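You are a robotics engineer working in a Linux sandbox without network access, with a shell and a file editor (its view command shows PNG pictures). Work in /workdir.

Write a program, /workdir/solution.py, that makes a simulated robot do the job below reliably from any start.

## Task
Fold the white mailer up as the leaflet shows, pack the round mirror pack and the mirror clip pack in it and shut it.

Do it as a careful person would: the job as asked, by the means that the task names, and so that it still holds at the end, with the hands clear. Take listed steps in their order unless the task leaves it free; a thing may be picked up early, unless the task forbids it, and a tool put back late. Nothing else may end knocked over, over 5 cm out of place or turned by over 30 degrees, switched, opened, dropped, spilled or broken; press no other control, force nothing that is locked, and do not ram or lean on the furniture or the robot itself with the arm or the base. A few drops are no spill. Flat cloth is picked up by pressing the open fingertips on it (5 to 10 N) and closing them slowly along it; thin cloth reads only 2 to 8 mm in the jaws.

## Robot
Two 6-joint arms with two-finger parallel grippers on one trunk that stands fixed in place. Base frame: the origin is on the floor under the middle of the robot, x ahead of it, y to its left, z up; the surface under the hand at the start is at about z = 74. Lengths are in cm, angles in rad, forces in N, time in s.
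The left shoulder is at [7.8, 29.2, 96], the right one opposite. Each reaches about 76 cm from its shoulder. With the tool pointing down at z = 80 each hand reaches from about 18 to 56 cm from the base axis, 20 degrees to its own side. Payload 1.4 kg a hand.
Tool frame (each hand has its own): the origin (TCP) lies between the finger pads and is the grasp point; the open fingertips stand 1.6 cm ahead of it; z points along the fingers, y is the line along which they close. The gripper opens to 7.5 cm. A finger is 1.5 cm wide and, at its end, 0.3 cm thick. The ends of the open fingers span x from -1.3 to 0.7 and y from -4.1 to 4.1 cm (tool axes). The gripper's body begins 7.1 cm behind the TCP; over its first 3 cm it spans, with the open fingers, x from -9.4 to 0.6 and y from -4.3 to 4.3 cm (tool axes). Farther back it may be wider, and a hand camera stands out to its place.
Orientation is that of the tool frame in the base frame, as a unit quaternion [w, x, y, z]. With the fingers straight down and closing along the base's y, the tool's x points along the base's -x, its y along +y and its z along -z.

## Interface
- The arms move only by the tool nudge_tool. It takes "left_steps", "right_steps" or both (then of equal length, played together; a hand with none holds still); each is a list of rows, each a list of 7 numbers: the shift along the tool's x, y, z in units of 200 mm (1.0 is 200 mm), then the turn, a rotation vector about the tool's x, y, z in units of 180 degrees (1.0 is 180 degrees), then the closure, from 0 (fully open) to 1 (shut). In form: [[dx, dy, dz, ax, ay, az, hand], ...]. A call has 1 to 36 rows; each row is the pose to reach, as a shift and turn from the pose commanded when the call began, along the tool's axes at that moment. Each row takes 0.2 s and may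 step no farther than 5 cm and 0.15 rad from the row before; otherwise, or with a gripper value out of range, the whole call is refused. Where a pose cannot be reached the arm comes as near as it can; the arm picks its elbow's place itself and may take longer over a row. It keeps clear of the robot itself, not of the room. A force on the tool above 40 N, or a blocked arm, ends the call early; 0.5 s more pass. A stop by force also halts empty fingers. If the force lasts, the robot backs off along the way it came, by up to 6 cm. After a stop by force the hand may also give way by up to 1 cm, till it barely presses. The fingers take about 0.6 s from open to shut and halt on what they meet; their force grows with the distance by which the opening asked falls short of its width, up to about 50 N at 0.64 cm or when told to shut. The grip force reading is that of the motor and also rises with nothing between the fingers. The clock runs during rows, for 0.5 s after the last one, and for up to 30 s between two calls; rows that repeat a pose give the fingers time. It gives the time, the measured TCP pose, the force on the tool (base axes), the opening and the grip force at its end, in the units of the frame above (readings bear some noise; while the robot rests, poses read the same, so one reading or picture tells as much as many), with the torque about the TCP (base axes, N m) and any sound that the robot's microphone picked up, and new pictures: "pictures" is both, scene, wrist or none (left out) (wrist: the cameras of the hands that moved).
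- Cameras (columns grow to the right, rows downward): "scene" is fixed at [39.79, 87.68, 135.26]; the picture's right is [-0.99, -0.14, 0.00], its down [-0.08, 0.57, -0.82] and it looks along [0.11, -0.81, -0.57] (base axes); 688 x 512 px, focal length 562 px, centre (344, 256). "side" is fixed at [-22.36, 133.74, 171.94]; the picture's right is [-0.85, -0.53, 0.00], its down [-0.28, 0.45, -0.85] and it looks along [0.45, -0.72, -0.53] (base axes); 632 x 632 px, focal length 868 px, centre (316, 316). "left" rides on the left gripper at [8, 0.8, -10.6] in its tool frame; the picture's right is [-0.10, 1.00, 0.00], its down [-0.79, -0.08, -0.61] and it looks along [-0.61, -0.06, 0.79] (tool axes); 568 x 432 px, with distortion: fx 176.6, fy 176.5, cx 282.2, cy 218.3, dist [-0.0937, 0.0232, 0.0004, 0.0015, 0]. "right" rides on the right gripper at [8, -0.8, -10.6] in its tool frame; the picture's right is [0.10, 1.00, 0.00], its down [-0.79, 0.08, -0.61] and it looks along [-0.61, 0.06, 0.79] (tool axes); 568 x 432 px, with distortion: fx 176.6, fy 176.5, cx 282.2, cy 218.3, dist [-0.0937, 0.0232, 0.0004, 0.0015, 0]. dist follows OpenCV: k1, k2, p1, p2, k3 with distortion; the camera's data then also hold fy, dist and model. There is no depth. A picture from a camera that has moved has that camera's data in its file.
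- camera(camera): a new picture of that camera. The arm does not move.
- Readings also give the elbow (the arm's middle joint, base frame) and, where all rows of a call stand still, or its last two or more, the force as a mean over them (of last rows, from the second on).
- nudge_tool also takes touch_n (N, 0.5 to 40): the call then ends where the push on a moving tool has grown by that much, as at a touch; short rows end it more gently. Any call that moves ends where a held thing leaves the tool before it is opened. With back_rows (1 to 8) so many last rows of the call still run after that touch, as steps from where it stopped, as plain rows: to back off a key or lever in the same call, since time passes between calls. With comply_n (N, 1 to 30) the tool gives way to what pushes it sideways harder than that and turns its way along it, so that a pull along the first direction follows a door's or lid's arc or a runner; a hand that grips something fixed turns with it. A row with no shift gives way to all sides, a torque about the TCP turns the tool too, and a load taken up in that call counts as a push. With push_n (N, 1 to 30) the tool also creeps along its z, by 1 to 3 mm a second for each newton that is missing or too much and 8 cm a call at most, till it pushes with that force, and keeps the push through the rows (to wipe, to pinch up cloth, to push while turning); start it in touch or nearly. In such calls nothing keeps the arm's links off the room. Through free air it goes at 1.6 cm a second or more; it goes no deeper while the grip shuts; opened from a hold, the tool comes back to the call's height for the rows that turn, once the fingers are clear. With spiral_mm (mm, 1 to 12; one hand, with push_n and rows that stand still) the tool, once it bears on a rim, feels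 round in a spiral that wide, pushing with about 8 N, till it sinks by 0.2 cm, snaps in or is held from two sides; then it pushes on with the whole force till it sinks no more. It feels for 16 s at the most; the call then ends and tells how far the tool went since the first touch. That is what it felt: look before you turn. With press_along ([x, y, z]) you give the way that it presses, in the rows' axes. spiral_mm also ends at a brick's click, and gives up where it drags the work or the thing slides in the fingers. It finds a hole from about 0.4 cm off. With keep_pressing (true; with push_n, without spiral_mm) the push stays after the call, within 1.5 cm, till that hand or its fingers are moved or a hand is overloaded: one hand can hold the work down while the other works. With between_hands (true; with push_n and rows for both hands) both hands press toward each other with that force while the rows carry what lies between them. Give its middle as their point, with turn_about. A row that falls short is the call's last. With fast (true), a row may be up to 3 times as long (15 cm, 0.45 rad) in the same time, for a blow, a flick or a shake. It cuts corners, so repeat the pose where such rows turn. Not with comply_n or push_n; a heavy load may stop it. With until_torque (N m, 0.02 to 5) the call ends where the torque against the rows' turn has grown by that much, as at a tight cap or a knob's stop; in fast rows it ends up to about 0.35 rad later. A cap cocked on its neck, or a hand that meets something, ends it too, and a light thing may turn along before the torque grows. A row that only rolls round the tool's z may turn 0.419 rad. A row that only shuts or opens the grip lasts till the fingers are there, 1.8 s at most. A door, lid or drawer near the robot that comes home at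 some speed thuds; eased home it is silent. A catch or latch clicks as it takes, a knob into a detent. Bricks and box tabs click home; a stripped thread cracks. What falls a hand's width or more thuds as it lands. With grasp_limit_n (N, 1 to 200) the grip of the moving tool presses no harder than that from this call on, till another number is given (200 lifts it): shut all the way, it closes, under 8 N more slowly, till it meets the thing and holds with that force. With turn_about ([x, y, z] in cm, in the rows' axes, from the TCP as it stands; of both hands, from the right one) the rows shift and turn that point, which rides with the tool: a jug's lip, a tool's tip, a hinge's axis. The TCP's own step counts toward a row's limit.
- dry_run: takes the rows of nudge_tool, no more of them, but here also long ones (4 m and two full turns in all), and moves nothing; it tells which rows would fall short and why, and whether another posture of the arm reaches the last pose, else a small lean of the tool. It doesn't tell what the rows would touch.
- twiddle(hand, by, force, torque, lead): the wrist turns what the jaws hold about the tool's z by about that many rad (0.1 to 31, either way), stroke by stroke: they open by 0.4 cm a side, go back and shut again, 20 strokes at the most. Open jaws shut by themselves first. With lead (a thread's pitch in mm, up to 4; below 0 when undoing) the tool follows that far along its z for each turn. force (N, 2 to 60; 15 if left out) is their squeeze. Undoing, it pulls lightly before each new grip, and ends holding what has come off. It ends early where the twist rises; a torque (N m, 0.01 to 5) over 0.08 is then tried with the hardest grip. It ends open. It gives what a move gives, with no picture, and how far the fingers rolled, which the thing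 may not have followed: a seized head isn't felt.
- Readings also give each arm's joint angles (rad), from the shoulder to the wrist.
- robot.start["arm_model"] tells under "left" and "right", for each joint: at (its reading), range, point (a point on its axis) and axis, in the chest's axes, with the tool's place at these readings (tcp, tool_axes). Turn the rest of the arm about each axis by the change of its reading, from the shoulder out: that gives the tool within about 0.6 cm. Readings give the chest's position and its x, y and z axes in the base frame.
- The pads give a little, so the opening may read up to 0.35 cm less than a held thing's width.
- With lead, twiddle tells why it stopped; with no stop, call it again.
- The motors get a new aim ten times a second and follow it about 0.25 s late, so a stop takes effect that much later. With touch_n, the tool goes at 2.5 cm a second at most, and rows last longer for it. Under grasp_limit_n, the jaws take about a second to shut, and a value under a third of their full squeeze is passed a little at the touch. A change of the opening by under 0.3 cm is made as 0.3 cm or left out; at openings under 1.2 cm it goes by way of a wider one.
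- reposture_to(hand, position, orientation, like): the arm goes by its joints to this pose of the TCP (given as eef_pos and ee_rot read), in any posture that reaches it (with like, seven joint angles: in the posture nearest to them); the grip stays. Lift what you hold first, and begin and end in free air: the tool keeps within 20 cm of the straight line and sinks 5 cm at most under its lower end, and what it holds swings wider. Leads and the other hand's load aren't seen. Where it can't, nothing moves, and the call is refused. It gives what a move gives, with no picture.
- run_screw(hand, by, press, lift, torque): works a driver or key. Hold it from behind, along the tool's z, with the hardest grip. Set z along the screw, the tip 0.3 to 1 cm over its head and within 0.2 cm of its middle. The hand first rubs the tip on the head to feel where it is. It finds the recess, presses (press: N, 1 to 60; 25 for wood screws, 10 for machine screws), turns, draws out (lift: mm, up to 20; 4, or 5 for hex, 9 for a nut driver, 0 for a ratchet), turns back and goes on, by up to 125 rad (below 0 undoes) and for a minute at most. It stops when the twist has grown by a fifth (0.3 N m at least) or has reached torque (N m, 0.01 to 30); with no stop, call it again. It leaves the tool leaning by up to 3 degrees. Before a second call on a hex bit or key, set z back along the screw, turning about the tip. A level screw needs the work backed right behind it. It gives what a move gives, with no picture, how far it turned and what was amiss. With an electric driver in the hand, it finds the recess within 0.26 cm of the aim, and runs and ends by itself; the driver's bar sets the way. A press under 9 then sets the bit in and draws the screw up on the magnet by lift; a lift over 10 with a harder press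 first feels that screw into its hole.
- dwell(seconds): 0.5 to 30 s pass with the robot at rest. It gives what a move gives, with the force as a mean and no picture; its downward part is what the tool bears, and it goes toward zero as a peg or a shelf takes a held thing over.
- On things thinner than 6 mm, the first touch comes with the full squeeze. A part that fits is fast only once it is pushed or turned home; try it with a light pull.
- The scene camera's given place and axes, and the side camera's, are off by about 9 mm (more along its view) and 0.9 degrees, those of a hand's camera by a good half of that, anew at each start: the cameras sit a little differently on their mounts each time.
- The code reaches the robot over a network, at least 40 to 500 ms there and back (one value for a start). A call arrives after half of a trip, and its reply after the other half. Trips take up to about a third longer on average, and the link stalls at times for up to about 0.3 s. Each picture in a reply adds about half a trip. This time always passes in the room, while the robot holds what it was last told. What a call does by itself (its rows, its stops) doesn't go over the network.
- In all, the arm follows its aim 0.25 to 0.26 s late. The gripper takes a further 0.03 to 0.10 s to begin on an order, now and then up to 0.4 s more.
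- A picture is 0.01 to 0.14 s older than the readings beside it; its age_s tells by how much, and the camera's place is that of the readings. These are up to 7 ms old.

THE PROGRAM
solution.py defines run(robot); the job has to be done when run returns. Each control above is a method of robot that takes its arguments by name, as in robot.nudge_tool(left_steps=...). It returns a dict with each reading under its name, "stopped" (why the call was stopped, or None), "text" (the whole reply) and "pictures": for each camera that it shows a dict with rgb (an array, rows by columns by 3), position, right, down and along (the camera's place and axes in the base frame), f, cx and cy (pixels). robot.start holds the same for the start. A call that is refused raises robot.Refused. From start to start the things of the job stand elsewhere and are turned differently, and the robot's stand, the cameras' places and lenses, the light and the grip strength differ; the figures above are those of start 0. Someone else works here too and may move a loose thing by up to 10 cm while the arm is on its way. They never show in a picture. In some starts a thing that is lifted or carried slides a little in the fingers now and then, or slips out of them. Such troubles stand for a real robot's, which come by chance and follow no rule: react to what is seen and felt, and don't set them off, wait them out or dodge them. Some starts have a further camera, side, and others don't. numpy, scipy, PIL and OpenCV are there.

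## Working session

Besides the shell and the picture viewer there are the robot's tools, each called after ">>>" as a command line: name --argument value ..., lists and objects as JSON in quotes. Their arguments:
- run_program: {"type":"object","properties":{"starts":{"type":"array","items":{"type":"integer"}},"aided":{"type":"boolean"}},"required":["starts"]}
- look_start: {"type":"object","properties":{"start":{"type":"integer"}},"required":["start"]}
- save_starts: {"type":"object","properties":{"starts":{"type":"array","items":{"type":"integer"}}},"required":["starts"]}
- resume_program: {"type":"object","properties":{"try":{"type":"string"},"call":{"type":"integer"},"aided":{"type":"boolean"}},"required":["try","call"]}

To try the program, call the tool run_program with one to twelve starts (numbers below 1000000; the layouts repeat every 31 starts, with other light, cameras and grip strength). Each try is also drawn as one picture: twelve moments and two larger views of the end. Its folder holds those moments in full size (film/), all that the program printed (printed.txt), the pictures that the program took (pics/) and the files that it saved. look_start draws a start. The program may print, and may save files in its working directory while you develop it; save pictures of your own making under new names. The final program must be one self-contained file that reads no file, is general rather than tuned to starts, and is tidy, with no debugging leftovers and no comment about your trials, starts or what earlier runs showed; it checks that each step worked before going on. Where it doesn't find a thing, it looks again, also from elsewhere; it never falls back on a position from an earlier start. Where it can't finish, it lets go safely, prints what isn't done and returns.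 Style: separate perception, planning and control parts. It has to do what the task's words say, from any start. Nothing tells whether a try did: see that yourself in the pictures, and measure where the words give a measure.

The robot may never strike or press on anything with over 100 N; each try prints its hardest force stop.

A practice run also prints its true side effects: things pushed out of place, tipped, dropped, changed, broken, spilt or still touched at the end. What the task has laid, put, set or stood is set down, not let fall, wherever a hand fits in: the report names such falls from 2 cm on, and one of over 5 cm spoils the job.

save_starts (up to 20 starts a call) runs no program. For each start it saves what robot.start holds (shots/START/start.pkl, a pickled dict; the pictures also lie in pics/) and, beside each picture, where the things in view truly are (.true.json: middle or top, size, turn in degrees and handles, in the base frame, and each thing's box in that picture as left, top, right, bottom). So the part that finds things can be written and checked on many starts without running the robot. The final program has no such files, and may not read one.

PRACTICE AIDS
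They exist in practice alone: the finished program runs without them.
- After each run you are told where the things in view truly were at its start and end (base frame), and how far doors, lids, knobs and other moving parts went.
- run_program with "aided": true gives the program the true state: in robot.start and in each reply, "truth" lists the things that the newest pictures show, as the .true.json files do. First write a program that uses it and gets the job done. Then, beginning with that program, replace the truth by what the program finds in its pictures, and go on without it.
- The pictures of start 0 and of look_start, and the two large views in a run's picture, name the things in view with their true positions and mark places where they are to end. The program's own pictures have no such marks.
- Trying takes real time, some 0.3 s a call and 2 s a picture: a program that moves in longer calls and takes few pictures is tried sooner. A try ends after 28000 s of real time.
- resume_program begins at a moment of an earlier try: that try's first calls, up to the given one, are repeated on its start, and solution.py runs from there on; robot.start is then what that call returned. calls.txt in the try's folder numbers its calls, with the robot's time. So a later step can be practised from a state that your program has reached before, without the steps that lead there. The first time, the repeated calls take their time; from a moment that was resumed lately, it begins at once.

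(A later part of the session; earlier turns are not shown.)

View /workdir/v/m.png

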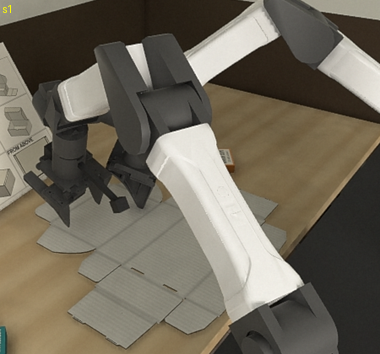

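```bash
cd /workdir && ls && cat dev.py
```

```text
__pycache__
ctl.py
dev.py
fk.py
geo.py
ident.py
lg.sh
mont.py
ops.py
pics
runs
shots
solution.py
start0
t.py
v
vis.py
import numpy as np, pickle, os, json
from scipy.spatial.transform import Rotation as Rot
from PIL import Image
np.set_printoptions(precision=2, suppress=True, linewidth=200)
def Rq(q): return Rot.from_quat([q[1],q[2],q[3],q[0]]).as_matrix()
def qR(R):
    x,y,z,w=Rot.from_matrix(R).as_quat(); return [float(w),float(x),float(y),float(z)]
def rv(v): return Rot.from_rotvec(v).as_matrix()
def Rx(d): return rv([np.radians(d),0,0])
def Ry(d): return rv([0,np.radians(d),0])
def Rz(d): return rv([0,0,np.radians(d)])
def T(R=np.eye(3),p=(0,0,0)):
    M=np.eye(4); M[:3,:3]=R; M[:3,3]=p; return M
def inv(M): return T(M[:3,:3].T,-M[:3,:3].T@M[:3,3])
def ap(M,p): return np.asarray(p,float)@M[:3,:3].T+M[:3,3]
def log(R): return Rot.from_matrix(R).as_rotvec()
DOWN=np.diag([-1.,1,-1])
TIP=np.array([-0.3,0,1.6])
def at(p,R,pt=TIP): return T(R,np.asarray(p,float)-R@np.asarray(pt,float))
def lerp(A,B,s,pt=TIP):
    R=A[:3,:3]@rv(s*log(A[:3,:3].T@B[:3,:3]))
    return at((1-s)*ap(A,pt)+s*ap(B,pt),R,pt)
class Kin:
    def __init__(s,m,chest):
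        k=[0,1,3,4,5,6]
        s.q0=np.array(m['at'])[k]; s.rng=np.array(m['range'])[k]; s.pt=np.array(m['point'])[k]+chest
        s.ax=np.array(m['axis'])[k]; s.ax/=np.linalg.norm(s.ax,axis=1)[:,None]
        s.M=T(Rot.from_matrix(np.array(m['tool_axes']).T).as_matrix(),np.array(m['tcp'])+chest)
    def fk(s,q,full=False):
        G=np.eye(4); P=[];A=[]
        for i in range(6):
            P.append(ap(G,s.pt[i])); A.append(G[:3,:3]@s.ax[i])
            R=rv(s.ax[i]*(q[i]-s.q0[i])); G=G@T(R,s.pt[i]-R@s.pt[i])
        M=G@s.M
        return (M,np.array(P),np.array(A)) if full else M
    def jac(s,q):
        M,P,A=s.fk(q,True); return M,np.vstack([np.cross(A,M[:3,3]-P).T,A.T])
    def ik(s,M,q=None,n=40):
        q=np.array(s.q0 if q is None else q,float); W=np.array([1,1,1,20,20,20.])
        for _ in range(n):
            C,J=s.jac(q); e=np.r_[M[:3,3]-C[:3,3],log(M[:3,:3]@C[:3,:3].T)]*W
            if np.abs(e).max()<.005: break
            J=J*W[:,None]; d=np.linalg.solve(J.T@J+.5*np.eye(6),J.T@e); d*=min(1,.4/np.abs(d).max())
            q=np.clip(q+d,s.rng[:,0],s.rng[:,1])
        return q,float(np.linalg.norm(e))
H=('left','right')
class Bot:
    def __init__(s,robot,state=None):
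        s.r=robot; s.last=robot.start; s.f=open('log.txt','w'); s.n=0; s.hist=[]; s.dry=False
        if state is None:
            s.kin={h:Kin(robot.start['arm_model'][h],np.array(robot.start['chest position'])) for h in H}
            s.cmd={h:s.meas(h) for h in H}; s.grip={h:0. for h in H}; s.mem={}
        else:
            s.kin,s.cmd,s.grip,s.mem,s.n=pickle.load(open(state,'rb'))
    def log(s,*a): print(*a,file=s.f,flush=True)
    def mark(s,name):
        pickle.dump((s.kin,s.cmd,s.grip,s.mem,s.n),open(f'{name}.pkl','wb')); s.log('MARK',name,'call',s.n)
    def meas(s,h): return T(Rq(s.last[h+'_ee_rot']),s.last[h+'_eef_pos'])
    def q(s,h): return np.array(s.last[h+'_joint angles'])[[0,1,3,4,5,6]]
    def force(s,h): return np.array(s.last.get(h+'_mean force',s.last[h+'_wrist_force']))
    def call(s,name,**k):
        r=getattr(s.r,name)(**k); s.n+=1
        if 'left_eef_pos' in r:
            s.last=r
        if r['stopped']: s.log('  STOP',s.n,r['stopped'][:150])
        for l in r['text'].split('\n'):
            if 'sound' in l or 'heard' in l or 'short' in l or 'click' in l: s.log('  TEXT',s.n,l[:200])
        return r
    def go(s,left=None,right=None,step=2.5,turn=.12,hold=0,**kw):
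        """each hand: a list of poses or (pose, grip)"""
        way={}
        for h,w in zip(H,(left,right)):
            if w is None: continue
            if not isinstance(w,list): w=[w]
            g=s.grip[h]; o=[(s.cmd[h],g)]
            for x in w:
                if isinstance(x,tuple): g=x[1]; x=x[0]
                o.append((o[-1][0] if x is None else x,g))
            way[h]=o
        n=max(len(w) for w in way.values())
        for w in way.values(): w+= [w[-1]]*(n-len(w))
        rows={h:[] for h in way}
        for i in range(1,n):
            m=1
            for w in way.values():
                A,B=w[i-1][0],w[i][0]
                m=max(m,np.linalg.norm(A[:3,3]-B[:3,3])/step,np.linalg.norm(log(A[:3,:3].T@B[:3,:3]))/turn)
            m=int(np.ceil(m-1e-6))
            for h,w in way.items():
                for j in range(1,m+1): rows[h].append((lerp(w[i-1][0],w[i][0],j/m),w[i-1][1]+(w[i][1]-w[i-1][1])*j/m))
        for h in rows:
            q=s.q(h)
            for M,g in rows[h]:
                q,e=s.kin[h].ik(M,q)
                if e>.1: s.log('UNREACHABLE',h,ap(M,TIP),q,e); raise RuntimeError('unreachable')
        for h in rows: rows[h]+=[rows[h][-1]]*hold
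        N=len(next(iter(rows.values()))); pics=kw.pop('pictures',None)
        for a in range(0,N,36):
            k=dict(kw)
            for h in rows:
                I=inv(s.cmd[h]); k[h+'_steps']=[[*map(float,(I@M)[:3,3]/20),*map(float,log((I@M)[:3,:3])/np.pi),float(np.clip(g,0,1))] for M,g in rows[h][a:a+36]]
            if s.dry:
                d=s.call('dry_run',**{x:k[x] for x in k if x.endswith('_steps')})
                if 'fall short' in d['text']: raise RuntimeError('short')
            if pics and a+36>=N: k['pictures']=pics
            r=s.call('nudge_tool',**k)
            if r['stopped'] and 'stopped in row' in r['stopped']:
                i=int(r['stopped'].split('stopped in row')[1].split()[0].strip(':,'))-1+a
                for h in rows:
                    A=rows[h][i-1][0] if i>a else s.cmd[h]; B=rows[h][i][0]; d=B[:3,3]-A[:3,3]
                    u=(s.meas(h)[:3,3]-A[:3,3])@d/max(d@d,1e-9)
                    s.cmd[h]=lerp(A,B,u); s.grip[h]=rows[h][i][1]
                break
            for h in rows: s.cmd[h],s.grip[h]=rows[h][min(a+35,N-1)]
        s.hist.append((s.n,{h:(s.cmd[h].copy(),s.meas(h),s.q(h),s.force(h),np.array(s.last[h+'_ft_torque'])) for h in H}))
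        return r
    def settle(s,h,M,n=3,tol=.08,gain=1.):
        for _ in range(n):
            e=ap(M,TIP)-ap(s.meas(h),TIP)
            if np.linalg.norm(e)<tol: break
            s.go(**{h:T(p=gain*e)@s.cmd[h]})
    def snap(s,cam,name=None):
        r=s.call('camera',camera=cam); p=r['pictures'][cam]
        if name:
            Image.fromarray(p['rgb']).save(name+'.png')
            pickle.dump(dict(pic=p,truth=r.get('truth'),meas={h:s.meas(h) for h in H},q={h:s.q(h) for h in H},cmd=dict(s.cmd),open={h:s.last[h+'_opening'] for h in H}),open(name+'.pkl','wb'))
        return r
    def truth(s,cams=('side','scene')):
        t=s.mem.setdefault('truth',{}); new={}
        for c in cams:
            for x in s.call('camera',camera=c)['truth']: new[x['name'].replace('white mailer ','')]=x
        t.update(new); return new
    def angles(s,tag='',cams=('side',)):
        t=s.truth(cams); m=t.get('white mailer',{})
        s.log(tag,s.n,m.get('centre'),m.get('yaw'),m.get('tilt'),{''.join(w[0] for w in k.split()):round(v['now']) for k,v in sorted(t.items()) if 'now' in v and abs(v['now'])>.9})
        return t
    def state(s,h,B=np.eye(4),tag=''):
        I=inv(B); s.log(tag,s.n,h,'cmd',ap(I@s.cmd[h],TIP),'meas',ap(I@s.meas(h),TIP),'rot',np.degrees(I[:3,:3]@log(s.meas(h)[:3,:3]@s.cmd[h][:3,:3].T)).round(1),'F',(I[:3,:3]@s.force(h)).round(1),'open',s.last[h+'_opening'])
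def boxframe(truth):
    t={x['name']:x for x in truth}; m=t['white mailer']
    return T(Rz(m['yaw']+90),[m['centre'][0],m['centre'][1],74.])

def ori(yaw=0,az=0,tilt=0):
    """tool turned by yaw about the vertical, then the fingers swung by tilt toward the azimuth az"""
    return Rz(az)@Ry(-tilt)@Rz(-az)@Rz(yaw)@DOWN
```

```bash
cd /workdir && cat ctl.py && cat ops.py
```

```text
from vis import *
def rod(a,t):
    K=np.array([[0,-a[2],a[1]],[a[2],0,-a[0]],[-a[1],a[0],0]]); return np.eye(3)+np.sin(t)*K+(1-np.cos(t))*K@K
def rv(v):
    t=np.sqrt(v[0]**2+v[1]**2+v[2]**2); return rod(np.asarray(v)/t,t) if t>1e-12 else np.eye(3)
def log(R): return cv2.Rodrigues(np.ascontiguousarray(R))[0].ravel()
def X6(x): return T(rv(x[:3]),x[3:6])
def cross(a,b): return np.stack([a[...,1]*b[...,2]-a[...,2]*b[...,1],a[...,2]*b[...,0]-a[...,0]*b[...,2],a[...,0]*b[...,1]-a[...,1]*b[...,0]],-1)
KP=np.array([80,80,80,10,10,10.])
SIG=np.r_[[.03]*6,[.008]*3,[.4]*3,[.002,.004,.004,.15,.15,.15],.002,.002,.008,.003]
class Arm:
    def __init__(s,m,chest):
        k=[0,1,3,4,5,6]
        s.q0=np.array(m['at'])[k]; s.rng=np.array(m['range'])[k]; s.pt=np.array(m['point'])[k]+chest
        s.ax=np.array(m['axis'])[k]; s.ax/=np.linalg.norm(s.ax,axis=1)[:,None]
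        s.M=T(Rot.from_matrix(np.array(m['tool_axes']).T).as_matrix(),np.array(m['tcp'])+chest)
        s.x=np.zeros(22); s.mount=None
    def chain(s,q):
        R=np.eye(3); p=np.zeros(3); P=np.empty((6,3)); A=np.empty((6,3))
        for i in range(6):
            P[i]=R@s.pt[i]+p; A[i]=R@s.ax[i]; R=R@rod(s.ax[i],q[i]-s.q0[i]); p=P[i]-R@s.pt[i]
        return T(R,p)@s.M,P,A
    def grav(s,q):
        M,P,A=s.chain(q); C=np.array([(P[2]+P[1])/2,(P[2]+P[3])/2,P[4],ap(M,[-4.4,0,-11])]); m=np.array([1.2,1.2,.8,1.])
        return np.array([(m[f:]*.0981)@(cross(C[f:]-P[j],np.array([0,0,-1.]))@A[j]) for j,f in ((1,0),(2,1),(3,2),(4,3))])
    def true(s,q,x=None,full=False,g=None):
        x=s.x if x is None else x; d=x[:6].copy(); d[1:5]+=x[18:22]*(s.grav(q) if g is None else g)
        M,P,A=s.chain(q+d); M=X6(x[12:18])@M
        return (M,P,A) if full else M
    def cam(s,q,x=None,g=None):
        x=s.x if x is None else x; return s.true(q,x,g=g)@s.mount@X6(x[6:12])
    def ik(s,G,q,true=True,n=30):
        q=np.array(q,float); W=np.array([1,1,1,20,20,20.])
        for _ in range(n):
            M,P,A=s.true(q,full=True) if true else s.chain(q); e=np.r_[G[:3,3]-M[:3,3],log(G[:3,:3]@M[:3,:3].T)]*W
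            if np.abs(e).max()<.004: break
            J=np.vstack([cross(A,M[:3,3]-P).T,A.T])*W[:,None]; d=np.linalg.solve(J.T@J+.5*np.eye(6),J.T@e); d*=min(1,.4/np.abs(d).max())
            q=np.clip(q+d,s.rng[:,0]+.04*true,s.rng[:,1]-.04*true)
        return q,float(np.linalg.norm(e))
    def lag(s,q):
        M,P,A=s.chain(q); r=np.linalg.norm((P[3]-P[1])[:2])/100; r2=np.linalg.norm((P[3]-P[2])[:2])/100
        return np.array([.006,.008+.04*r,.003+.06*r2,.012,.012,.011])
    def give(s,q,F,pt=TIP):
        M,P,A=s.chain(q); return cross(A,ap(M,pt)-P)@F/100/KP
class Bot2(Bot):
    def __init__(s,robot,state=None):
        s.r=robot; s.last=robot.start; s.f=open('log.txt','w'); s.n=0; s.hist=[]; s.dry=True
        if state is None:
            s.kin={h:Arm(robot.start['arm_model'][h],np.array(robot.start['chest position'])) for h in H}
            s.cmd={h:s.meas(h) for h in H}; s.grip={h:0. for h in H}; s.mem={'goal':{h:s.meas(h) for h in H},'F':{h:np.zeros(3) for h in H}}
            for h in H: s.kin[h].mount=inv(s.meas(h))@campose(robot.start['pictures'][h])
        else:
            s.kin,s.cmd,s.grip,s.mem,s.n=pickle.load(open(state,'rb'))
        s.B=s.mem.get('B',np.eye(4))
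    def mark(s,name): s.mem['B']=s.B; Bot.mark(s,name)
    def q(s,h): return s.kin[h].ik(s.meas(h),Bot.q(s,h),true=False)[0]
    def pose(s,h): return s.kin[h].true(s.q(h))
    def tip(s,h,pt=TIP): return ap(inv(s.B)@s.pose(h),pt)
    def go(s,left=None,right=None,step=3,turn=.1,hold=1,fresh=False,**kw):
        """waypoints: dict(p=,R=,g=,F=,pt=) in the box frame"""
        way={}
        for h,w in zip(H,(left,right)):
            if w is None: continue
            o=[(s.pose(h) if fresh else s.mem['goal'][h],s.grip[h],s.mem['F'][h],step,0)]
            for x in (w if isinstance(w,list) else [w]):
                M,g,F,_,_=o[-1]; L=inv(s.B)@M; pt=x.get('pt',TIP)
                o.append((s.B@at(x.get('p',ap(L,pt))+np.array(x.get('d',[0,0,0.])),x.get('R',L[:3,:3]),pt),x.get('g',g),s.B[:3,:3]@x.get('F',np.zeros(3)),x.get('v',step),x.get('n',0)))
            way[h]=o
        n=max(len(w) for w in way.values())
        for w in way.values(): w+=[w[-1]]*(n-len(w))
        pts={h:[] for h in way}
        for i in range(1,n):
            m=1
            for w in way.values():
                A,B=w[i-1][0],w[i][0]
                v=w[i][3]; m=max(m,w[i][4],np.linalg.norm(A[:3,3]-B[:3,3])/v,np.linalg.norm(log(A[:3,:3].T@B[:3,:3]))/min(turn,.08*v),np.linalg.norm(w[i][2]-w[i-1][2])/(3*v))
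            m=int(np.ceil(m-1e-6))
            for h,w in way.items():
                for j in range(1,m+1): u=j/m; pts[h].append((lerp(w[i-1][0],w[i][0],u),w[i-1][1]+(w[i][1]-w[i-1][1])*u,w[i-1][2]+(w[i][2]-w[i-1][2])*u,2/m if w[i][4] else 2))
        rows={}
        for h in pts:
            K=s.kin[h]; q=s.q(h); ql=K.ik(way[h][0][0],q)[0]; gl=K.give(ql,way[h][0][2]); d=s.mem.setdefault('dir',{}).get(h,np.zeros(6)); rows[h]=[]
            for M,g,F,ease in pts[h]:
                q,e=K.ik(M,ql)
                if e>.1: s.log('UNREACHABLE',h,ap(inv(s.B)@M,TIP),q,e); raise RuntimeError('unreachable')
                gv=K.give(q,F); dq=q-ql+.1*(gv-gl); d=d+np.clip(np.where(np.abs(dq)>.0003*ease,np.sign(dq),d)-d,-ease,ease); ql=q; gl=gv
                rows[h].append((K.chain(np.clip(q+d*K.lag(q)+gv,K.rng[:,0]+.01,K.rng[:,1]-.01))[0],g))
            s.mem['dir'][h]=d; s.mem.setdefault('fq',{})[h]=q
        out={h:[] for h in rows}
        for i in range(len(next(iter(rows.values())))):
            pv={h:rows[h][i-1][0] if i else s.cmd[h] for h in rows}
            m=int(np.ceil(max(max(np.linalg.norm(pv[h][:3,3]-rows[h][i][0][:3,3])/4.9,np.linalg.norm(log(pv[h][:3,:3].T@rows[h][i][0][:3,:3]))/.145,.1) for h in rows)))
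            for h in rows: out[h]+=[(lerp(pv[h],rows[h][i][0],j/m,np.zeros(3)),rows[h][i][1]) for j in range(1,m+1)]
        for h in out: out[h]+=[out[h][-1]]*hold
        N=len(next(iter(out.values())))
        for a in range(0,N,36):
            k={}
            for h in out:
                I=inv(s.cmd[h]); k[h+'_steps']=[[*map(float,(I@M)[:3,3]/20),*map(float,log((I@M)[:3,:3])/np.pi),float(np.clip(g,0,1))] for M,g in out[h][a:a+36]]
            if s.dry and 'fall short' in s.call('dry_run',**k)['text']: raise RuntimeError('short')
            r=s.call('nudge_tool',**k,**kw)
            for h in out: s.cmd[h],s.grip[h]=out[h][min(a+35,N-1)]
            if r['stopped']: raise RuntimeError('stopped')
        for h in out: s.mem['goal'][h]=pts[h][-1][0]; s.mem['F'][h]=pts[h][-1][2]
        return r
    def state(s,h,tag=''):
        I=inv(s.B); G=s.mem['goal'][h]; M=s.pose(h)
        s.log(tag,s.n,h[0],'goal',ap(I@G,TIP),'err',ap(I@M,TIP)-ap(I@G,TIP),'rot',np.degrees(I[:3,:3]@log(M[:3,:3]@G[:3,:3].T)).round(1),'F',(I[:3,:3]@s.force(h)).round(1),'open',s.last[h+'_opening'])
    def calibrate(s,B):
        mask=np.zeros((432,568),np.uint8); mask[185:,150:420]=1; s.B=B; D=[]
        for h,sg in (('left',1),('right',-1)):
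            o='right' if h=='left' else 'left'; s.B=T(p=[0,0,74])
            s.go(**{o:dict(p=[28,-sg*36,16],R=DOWN)}); s.B=B
            for p,yaw,az,tilt in [([0,8,13],0,0,0),([0,8,12],-70,-60,15),([3,0,7],-45,-45,30),([-4,2,7],30,-60,15),([5,14,7],50,0,20),([-2,16,7],-30,0,0),([-6,12,9],-90,-90,25),([8,6,9],0,-20,25)]:
                try: s.go(**{h:dict(p=np.array(p)*[1,sg,1],R=ori(sg*yaw,sg*az,tilt))})
                except RuntimeError: continue
                s.state(h); pic=s.call('camera',camera=h)['pictures'][h]; q=s.q(h)
                CB,ok,res,sc=fit_flat(pic,inv(s.kin[h].cam(q))@B,ranges=(25,14,8,4,3,3),mask=mask)
                if (np.abs(res)<1).sum()>70: D.append((h,q,inv(CB),s.kin[h].grav(q)))
        def res(x):
            o=[]; Bx=B@T(Rz(x[46]),[x[44],x[45],0])
            for h,q,BC,g in D:
                E=inv(s.kin[h].cam(q,x[:22] if h=='left' else x[22:44],g))@Bx@BC; o.append(np.r_[E[:3,3]/.08,log(E[:3,:3])/.005])
            return np.r_[np.ravel(o),x[:44]/np.r_[SIG,SIG],x[44:]/[.05,.05,.3]]
        f=least_squares(res,np.zeros(47),loss='soft_l1',x_scale=np.r_[SIG,SIG,1,1,1]); s.kin['left'].x=f.x[:22]; s.kin['right'].x=f.x[22:44]
        s.B=B@T(Rz(f.x[46]),[f.x[44],f.x[45],0]); s.log('calib',len(D),np.abs(f.fun[:6*len(D)]).mean(),f.x[44:],f.x[6:12],f.x[28:34])
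        for h in H: s.mem['goal'][h]=s.pose(h)
W=dict
def reframe(b,Bn,hands=H):
    b.B=Bn
def drag(b,Bn,pl=(0,8),pr=(0,-8),F=5):
    b.go(left=W(p=[*pl,8],R=ori(-30,-45,10),g=1),right=W(p=[*pr,8],R=ori(30,45,10),g=1))
    b.go(left=W(p=[*pl,1]),right=W(p=[*pr,1]))
    b.go(left=W(p=[*pl,.3],F=[0,0,-F]),right=W(p=[*pr,.3],F=[0,0,-F]),step=.7)
    D=inv(b.B)@Bn
    b.go(left=W(p=ap(D,[*pl,.3]),R=D[:3,:3]@ori(-30,-45,10),F=[0,0,-F]),right=W(p=ap(D,[*pr,.3]),R=D[:3,:3]@ori(30,45,10),F=[0,0,-F]),step=.7); b.state('left'); b.state('right')
    b.go(left=W(d=[0,0,2]),right=W(d=[0,0,2]),step=1)
    b.B=Bn; b.go(left=W(p=[0,9,10]),right=W(p=[0,-9,10])); locate(b)
def locate(b):
    mask=np.zeros((432,568),np.uint8); mask[185:,150:420]=1; o=[]
    for h in H:
        pic=b.call('camera',camera=h)['pictures'][h]; C=b.kin[h].cam(b.q(h))
        CB,ok,res,sc=fit_flat(pic,inv(C)@b.B,ranges=(30,14,8,4,3,3),mask=mask); D=inv(b.B)@C@CB; o.append([D[0,3],D[1,3],np.degrees(np.arctan2(D[1,0],D[0,0]))])
    b.log('locate',np.array(o).ravel()); x,y,a=np.mean(o,0); b.B=b.B@T(Rz(a),[x,y,0]); b.log(' B',b.B[:2,3],np.degrees(np.arctan2(b.B[1,0],b.B[0,0])))
PIV={'left outer wall':(0,10.83),'right outer wall':(0,-10.83),'front wall':(-6.65,0),'back wall':(6.65,0)}
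def tframe(b,cams=('side','scene'),tag=None,quiet=False):
    """true box frame and angles"""
    t=b.truth(cams); m=t.get('white mailer')
    if m is None: t.update(b.truth(('left','right'))); m=t['white mailer']
    A=[(0,0)]; P=[m['centre'][:2]]
    for k,v in PIV.items():
        if k in t: A.append(v); P.append(t[k]['pivot'][:2])
    a=np.radians(m['yaw']+90); A=np.array(A); P=np.array(P)
    if len(A)>2:
        a0=A-A.mean(0); p0=P-P.mean(0); a=np.arctan2((a0[:,0]*p0[:,1]-a0[:,1]*p0[:,0]).sum(),(a0*p0).sum())
    R=Rz(np.degrees(a)); c=P.mean(0)-R[:2,:2]@A.mean(0)
    b.ang={''.join(w[0] for w in k.split()):v['now'] for k,v in sorted(t.items()) if 'now' in v}
    if not quiet: b.log(tag or 'T',b.n,c.round(1),round(np.degrees(a),1),*(('tilt',m['tilt'],m['centre'][2]) if m['tilt'] else ()),' '.join(f'{k}={v:.0f}' for k,v in b.ang.items() if abs(v)>1.5))
    return T(R,[*c,74])
class Fake:
    """kinematics only: catches unreachable rows and python errors"""
    class Refused(Exception): pass
    def __init__(s,ang={}): s.ang=ang; s.start=None
def _fake_call(s,name,**k):
    s.n+=1; return dict(text='',stopped=None)
def fake(fn,ang={}):
    import builtins,sys
    Bot2.call=_fake_call; Bot2.meas=lambda s,h:s.cmd[h]; Bot2.force=lambda s,h:np.zeros(3); Bot2.snap=lambda *a,**k:None; Bot2.mark=lambda *a:None; Bot2.state=lambda *a,**k:None
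    def q(s,h):
        Q=s.mem.setdefault('fq',{}); K=s.kin[h]; q0=Q.get(h,K.q0); Q[h]=K.ik(s.cmd[h],q0,true=False,n=60)[0]; return Q[h]
    Bot2.q=q; Bot2.log=lambda s,*a: print(*a) if a and a[0] in('UNREACHABLE','LOW') else None
    global FAKE; FAKE=ang; os.chdir("/workdir/v")
    try: fn(Fake()); print("fake ok")
    except RuntimeError:
        import traceback; print([(f.lineno,f.name) for f in traceback.extract_tb(sys.exc_info()[2])[1:]])
FAKE=None
_tf=tframe
def tframe(b,*a,**k):
    if FAKE is not None:
        import collections; b.ang=collections.defaultdict(float,FAKE); return b.B
    return _tf(b,*a,**k)
from geo import *
Z=np.array([0,0,1.])
def hold(b,h,p,R,F=10,g=1,z=4):
    b.go(**{h:[W(p=[*p,z],R=R,g=g),W(p=[*p,1.2],v=1),W(p=[*p,0],v=.4),W(F=[0,0,-F],v=1)]})
def lift(b,h,c,o,L,R,angles=(15,30,40,50,60),pre=3.5,gap=.6,dbg=False,z0=5):
    c=np.array([*c,0.]); o=np.array([*o,0.]); pt=np.array([-.3-np.clip(R[2,0]*5,-.7,.7),3.75*np.sign(R[:,1]@o),1.6])
    def go(*w,**k): 
        b.go(**{h:[W(pt=pt,**x) for x in w]},**k)
        if dbg: b.log('   ',((b.tip(h,pt)-c)@np.c_[o,Z]).round(2),((b.B[:3,:3].T@b.force(h))@np.c_[o,Z]).round(1))
    go(W(p=c+o*(L+gap)+z0*Z,R=R,g=0),W(p=c+o*(L+gap)+Z,v=1),W(p=c+o*(L+gap)-.1*Z,F=-3*Z,v=.4))
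    go(W(p=c+o*(L-.4)-.1*Z,F=-3*Z-o*(2+pre)),step=.5)
    go(W(p=c+o*(L-.4)+.6*Z,F=-o*(1.5+pre),n=20))
    w=[]
    for t in np.radians(angles):
        u=o*np.cos(t)+Z*np.sin(t); n=Z*np.cos(t)-o*np.sin(t)
        w.append(W(p=c+u*(L-.3)-.15*n,F=-pre*u+.8*n))
    go(*w,step=.5)
    return pt

def wingpose(bw,l,w,ps,out=0,off=0,s=1):
    n='llw' if s>0 else 'rlw'; F=frames({'bw':bw,'l':l,n:w})[n]; psi=np.radians(ps)
    R=F[:3,:3]@tool([np.sin(psi),-s*np.cos(psi),0],[0,0,-s])
    return dict(p=ap(F,[20.5,12.0*s,.15+off])-out*R[:,2],R=R)
def trial(b,h,c,o,L,lam,side,dn,pre,key,rise=1.3,gap=.8,g=0):
    o3=np.array([*o,0.]); t=np.cross(Z,o3); t*=np.sign(t[0]+.01*t[1]); y=o3*(1 if abs(o[1])>.5 else -1)*np.sign(o[1] or 1)
    R=tool(-Z-o3*np.tan(np.radians(lam))+t*np.tan(np.radians(side)),y if abs(o[1])>.5 else [1 if h=='left' else -1,0,0])
    c=np.array([*c,0.]); o=o3; pt=np.array([-.3-np.clip(R[2,0]*5,-.7,.7),(3.75 if g==0 else -.3)*np.sign(R[:,1]@o),1.6]); out=[]
    def go(*w,**k):
        b.go(**{h:[W(pt=pt,**x) for x in w]},**k); out.append('%.2f,%.2f'%tuple((b.tip(h,pt)-c-o*L)@np.c_[o,Z]))
    b.go(**{h:W(pt=pt,p=c+o*(L+gap)+3*Z,R=R,g=g)})
    go(W(p=c+o*(L+gap)+Z,v=1),W(p=c+o*(L+gap)-.1*Z,F=-dn*Z),step=.5)
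    go(W(p=c+o*L-.1*Z,F=-dn*Z-o*(dn+pre)),step=.5)
    go(W(F=-.5*dn*Z-o*(1+pre)),step=.5)
    go(W(p=c+o*(L-.15)+rise*Z,F=-pre*o),step=.3)
    tframe(b,(h,),quiet=True); b.log(lam,side,dn,pre,g,*out,'ANG',b.ang.get(key))
    b.go(**{h:[W(d=o*2.5,v=.7),W(d=2*Z)]})
```

```bash
cd /workdir && cat geo.py && cat vis.py && cat solution.py && cat fk.py lg.sh
```

```text
from ctl import *
def mirror(p): return [(x,-y) for x,y in p][::-1]
def sym(p): return p+mirror(p)
EAR=[(6.95,10.5),(13.05,10.5),(12.85,14.2),(11.5,16.65),(7.4,16.65),(6.95,16.3)]
PAN={'base':(None,(0,0),(0,1,0),sym([(6.65,10.83),(-6.65,10.83)])),
 'fw':('base',(-6.65,0),(0,1,0),sym([(-6.65,10.5),(-13.3,10.5),(-13.3,1),(-12.5,.6)])),
 'bw':('base',(6.65,0),(0,-1,0),sym([(13.37,10.5),(6.65,10.5)])),
 'l':('bw',(13.37,0),(0,-1,0),sym([(26.32,9.72),(13.37,9.72)])),
 'tf':('l',(26.32,0),(0,-1,0),sym([(32.5,7),(31.8,8.4),(30.4,9.1),(26.32,9.1)]))}
for s,n in ((1,'l'),(-1,'r')):
    f=(lambda p:p) if s>0 else mirror
    PAN[n+'fe']=('fw',(0,10.5*s),(s,0,0),f([(-x,y) for x,y in EAR][::-1]))
    PAN[n+'be']=('bw',(0,10.5*s),(s,0,0),f(EAR))
    PAN[n+'lw']=('l',(0,9.72*s),(s,0,0),f([(13.75,9.72),(25.75,9.72),(23.7,15.35),(19,15.35),(17,14.1),(15.2,12.6),(14.2,11.3)]))
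    PAN[n+'ow']=('base',(0,10.83*s),(s,0,0),f([(-6.75,10.83),(6.75,10.83),(6.75,17.53),(-6.75,17.53)]))
    PAN[n+'wt']=(n+'ow',(0,17.53*s),(s,0,0),f([(-6.35,17.53),(6.35,17.53),(6.35,18.21),(-6.35,18.21)]))
    PAN[n+'iw']=(n+'wt',(0,18.21*s),(s,0,0),f([(-6.35,18.21),(6.35,18.21),(6.1,24.65),(-6.1,24.65)]))
def frames(a):
    F={}
    for k,(par,h,ax,_) in PAN.items():
        R=rv(np.array(ax)*np.radians(a.get(k,0))); c=np.array([*h,.15]); F[k]=(F[par] if par else np.eye(4))@T(R,c-R@c)
    return F
def hexa(a,b,n=(5,4,9)):
    """box a=(x0,x1,y0,y1,z) lofted to b"""
    o=[]
    for w in np.linspace(0,1,n[2]):
        c=np.array(a)*(1-w)+np.array(b)*w
        o+=[(x,y,c[4]) for x in np.linspace(c[0],c[1],n[0]) for y in np.linspace(c[2],c[3],n[1])]
    return np.array(o)
FING=hexa((-1.05,.45,0,.3,1.6),(-7,.7,0,2.6,-7.1),(7,3,18))
def gripper(h,g):
    w=3.75*(1-g); c=.8 if h=='left' else -.8
    cyl=np.array([(-4.4+3.2*np.cos(t),3.2*np.sin(t),z) for t in np.arange(0,6.28,.4) for z in np.arange(-10,-23,-1.5)])
    return {'f+':FING+[0,w,0],'f-':FING*[1,-1,1]-[0,w,0],'body':hexa((-9.4,.6,-4.3,4.3,-7.1),(-9.4,.6,-4.3,4.3,-10.1),(9,8,3)),'wrist':cyl,
      'cam':np.r_[hexa((7,10.5,c-1.4,c+1.4,-10),(7,10.5,c-1.4,c+1.4,-13.5),(3,3,3)),hexa((-2,8,-.7,.7,-12),(-2,8,-.7,.7,-13.5),(9,2,2))]}
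def pdist(P,poly):
    A=np.array(poly); Bv=np.roll(A,-1,0)-A; d=P[:,None,:2]-A; t=np.clip((d*Bv).sum(2)/(Bv*Bv).sum(1),0,1); e=np.linalg.norm(d-t[...,None]*Bv,axis=2).min(1)
    c=((A[:,1]>P[:,None,1])!=(A[:,1]+Bv[:,1]>P[:,None,1]))&(d[...,0]<Bv[:,0]*d[...,1]/np.where(Bv[:,1]==0,1e-9,Bv[:,1])); e[c.sum(1)%2==1]=0
    return np.hypot(e,np.maximum(np.abs(P[:,2]-.15)-.15,0))
def near(h,M,g,a,lim=1.):
    F=frames(a); o=[]
    for n,P in gripper(h,g).items():
        P=ap(M,P)
        if P[:,2].min()<lim: o.append(f'{n}:table={P[:,2].min():.1f}')
        for k in PAN:
            if k=='base' or (abs(F[k][2,2])>.999 and abs(F[k][2,3])<.05): continue
            d=pdist(ap(inv(F[k]),P),PAN[k][3]).min()
            if d<lim: o.append(f'{n}:{k}={d:.1f}')
    return ' '.join(o)
_st=None
def arms():
    global _st
    if _st is None:
        s=pickle.load(open('/workdir/shots/1/start.pkl','rb')); _st={h:Arm(s['arm_model'][h],np.array(s['chest position'])) for h in H}
    return _st
def reach(h,M,X=36,y=0,yaw=0):
    K=arms()[h]; G=T(Rz(yaw),[X,y,74])@M; best=None
    for r in (0,-1.3,1.3):
        q,e=K.ik(G,K.q0*[0,1,1,0,0,0]+[-.5 if h=='left' else .5,.5,0,.5,0,r],true=False,n=60)
        if best is None or e<best[1]-.01: best=(q,e)
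    q,e=best; _,P,_=K.chain(q); m=np.minimum(q-K.rng[:,0],K.rng[:,1]-q)
    return f"{'OK' if e<.1 else 'NO%.1f'%e} q{np.degrees(q).round().astype(int)} ext{np.linalg.norm(P[3]-P[1]):.0f} m{np.degrees(m.min()):.0f}@{m.argmin()} wz{P[3][2]-74:.0f}"
def check(h,p,R,g,a,pt=TIP,X=36,lim=1.,tag=''):
    M=at(p,R,pt); print(tag,np.round(p,1),reach(h,M,X),'|',near(h,M,g,a,lim))
def tool(z,y):
    z=np.array(z,float)/np.linalg.norm(z); y=np.array(y,float); y=y-z*(y@z); y/=np.linalg.norm(y); return np.c_[np.cross(y,z),y,z]
from dev import *
import cv2
from scipy.ndimage import map_coordinates
from scipy.optimize import least_squares
def campose(p): return T(Rot.from_matrix(np.array([p['right'],p['down'],p['along']]).T).as_matrix(),p['position'])
def proj(p,X):
    x=X[...,0]/X[...,2]; y=X[...,1]/X[...,2]
    if 'dist' in p:
        k1,k2,p1,p2,k3=p['dist']; r=x*x+y*y; f=1+k1*r+k2*r*r+k3*r**3
        x,y=x*f+2*p1*x*y+p2*(r+2*x*x),y*f+p1*(r+2*y*y)+2*p2*x*y
    return np.stack([p['f']*x+p['cx'],p.get('fy',p['f'])*y+p['cy']],-1)
def rectify(p,CB,x=(-16,35),y=(-27,27),s=20,z=.3):
    gx,gy=np.meshgrid(np.arange(x[0],x[1],1/s),np.arange(y[1],y[0],-1/s))
    uv=proj(p,ap(CB,np.stack([gx,gy,gx*0+z],-1))).astype(np.float32)
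    return cv2.remap(p['rgb'],uv[...,0],uv[...,1],cv2.INTER_CUBIC)
def chroma(rgb):
    f=cv2.GaussianBlur(rgb.astype(np.float32),(0,0),.7); return np.log((f[...,0]+3)/(f[...,2]+3))
HALF=[(-12.3,0),(-12.6,.7),(-13.3,1.0),(-13.3,10.5),(-13.05,10.55),(-12.85,14.2),(-11.5,16.65),(-7.4,16.65),(-6.75,16.6),(-6.75,17.55),(-6.35,17.7),(-6.1,24.65),(-4.7,24.65),(-4.5,25),(-2.5,25),(-2.3,24.65),
 (2.3,24.65),(2.5,25),(4.5,25),(4.7,24.65),(6.1,24.65),(6.35,17.7),(6.75,17.55),(6.75,16.6),(7.4,16.65),(11.5,16.65),(12.85,14.2),(13.05,10.55),(13.75,9.9),(14.2,11.3),(15.2,12.6),(17,14.1),(19,15.35),(23.7,15.35),(25.75,9.72),(26.32,9.7),(26.4,9.1),(30.4,9.1),(31.8,8.4),(32.5,7)]
OUT=np.array(HALF+[(x,-y) for x,y in HALF[::-1][:-1]])
def samples(poly,d=.5):
    P=[];N=[];I=[]
    for i,(a,b) in enumerate(zip(poly,np.roll(poly,-1,0))):
        L=np.linalg.norm(b-a)
        if L<1.2: continue
        t=(b-a)/L
        for u in np.linspace(.35,L-.35,max(2,int(L/d))): P.append(a+u*t); N.append([-t[1],t[0]]); I.append(i)
    return np.array(P),np.array(N),np.array(I)
SP,SN,SI=samples(OUT)
def fit_flat(p,CB,ranges=(14,8,4,3,3),mask=None):
    ch=chroma(p['rgb']); gray=cv2.GaussianBlur(p['rgb'].astype(np.float32).mean(2),(0,0),.7)
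    for R in ranges:
        eye=inv(CB)[:3,3]; facing=((eye[:2]-SP)*SN).sum(1)>0
        X=np.c_[SP,np.where(facing,.15,.3)]; 
        u=proj(p,ap(CB,X)); t=proj(p,ap(CB,X+.05*np.c_[SN[:,1],-SN[:,0],0*SN[:,0]]))-u; t/=np.linalg.norm(t,axis=1)[:,None]
        n=np.c_[-t[:,1],t[:,0]]; n*=np.sign(((proj(p,ap(CB,X+.05*np.c_[SN,0*SN[:,0]]))-u)*n).sum(1))[:,None]
        s=np.arange(-R-2,R+2.01,.5); G=u[:,None]+s[None,:,None]*n[:,None]
        v=map_coordinates(ch,[G[...,1],G[...,0]],order=1,cval=np.nan); g=map_coordinates(gray,[G[...,1],G[...,0]],order=1,cval=np.nan)
        d=v[:,6:]-v[:,:-6]; d=d[:,1:-1]; ss=s[4:-4]; okb=(g[:,:-8]>.6*g[:,8:])
        d=np.where(np.isnan(d)|~okb,0,d); k=d.argmax(1); a=np.arange(len(k)); ok=(d[a,k]>.12)&(k>0)&(k<d.shape[1]-1)&(ap(CB,X)[:,2]>2)
        k=np.clip(k,1,d.shape[1]-2); den=d[a,k-1]-2*d[a,k]+d[a,k+1]; off=ss[k]+.5*np.clip(.5*(d[a,k-1]-d[a,k+1])/np.where(den<-1e-6,den,-1),-1,1)
        if mask is not None: ok&=map_coordinates(mask,[u[:,1],u[:,0]],order=0,cval=1)==0
        tg=u+off[:,None]*n
        f=least_squares(lambda w:((proj(p,ap(T(rv(w[:3]),w[3:])@CB,X[ok]))-tg[ok])*n[ok]).sum(1),np.zeros(6),loss='cauchy',f_scale=max(.5,R/5))
        CB=T(rv(f.x[:3]),f.x[3:])@CB
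    sc=np.abs(((proj(p,ap(CB,X+.05*np.c_[SN,0*SN[:,0]]))-proj(p,ap(CB,X)))*n).sum(1))/.05
    return CB,ok,f.fun,sc[ok]
def draw(p,CB):
    im=p['rgb'].copy()
    for u in proj(p,ap(CB,np.c_[SP,SP[:,0]*0+.3])):
        if np.abs(u).max()<2000: cv2.circle(im,(int(round(u[0])),int(round(u[1]))),0,(255,0,0))
    return im
import sys; sys.path.insert(0,'/workdir')
from ops import *
def run(robot):
    b=Bot2(robot,'/workdir/runs/016_start1/m1.pkl'); b.B=tframe(b)
    b.go(left=W(p=[10,20,8]))
    hold(b,'right',(16,-5),ori(30,30,20)); b.state('right')
    pt=lift(b,'left',(20.3,9.72),(0,1),5.63,tool([.45,-.2,-1],[0,1,0]),angles=(15,30,40,50,60,70),dbg=True); tframe(b,('left',)); b.snap('side','s1')
    b.go(left=W(d=[0,5,0],v=1)); tframe(b,('left',)); b.go(left=W(d=[0,0,3]),right=W(d=[0,0,3]))
    b.mark('m2')
    hold(b,'right',(-1,-4),ori(30,60,25)); b.B=tframe(b,('left','side'))
    b.mark('m3')
    w=b.ang['llw']; P=wingpose
    b.go(left=[W(**P(0,0,w,8,7),g=.65),W(**P(0,0,w,8,0,.3),v=.7),W(**P(0,0,40,8,0,.6),v=.7)]); b.state('left'); b.snap('side','s2')
    b.go(left=W(**P(0,0,40,8),g=1),hold=5,grasp_limit_n=15); b.state('left'); tframe(b,('left',))
    for k,a in enumerate([(15,-2,38,6),(30,-5,35,4),(45,-10,33,-2),(60,-15,30,-8),(75,-20,25,-15),(90,-25,20,-22),(105,-30,12,-26),(120,-35,5,-30),(140,-40,-5,-30),(156,-42,-10,-30)]):
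        b.go(left=W(**P(*a),v=1))
        if k%2: b.state('left'); tframe(b,('side','left'))
    b.snap('side','s3'); b.call('dwell',seconds=20)
    b.go(left=[W(**P(*a),v=1) for a in [(140,-40,-5,-30),(120,-35,0,-30),(105,-28,0,-25)]])
    b.go(left=W(g=.3),hold=3); tframe(b); b.go(left=W(d=[0,8,0]),step=1); tframe(b); b.snap('side','s4'); b.mark('m4')
import sys,ctl,json
import solution
ctl.fake(solution.run,json.loads(sys.argv[1]) if len(sys.argv)>1 else {})
#!/bin/bash
d=$(ls -d /workdir/runs/* | tail -1); cat $d/log.txt | cut -c1-${1:-190}
```

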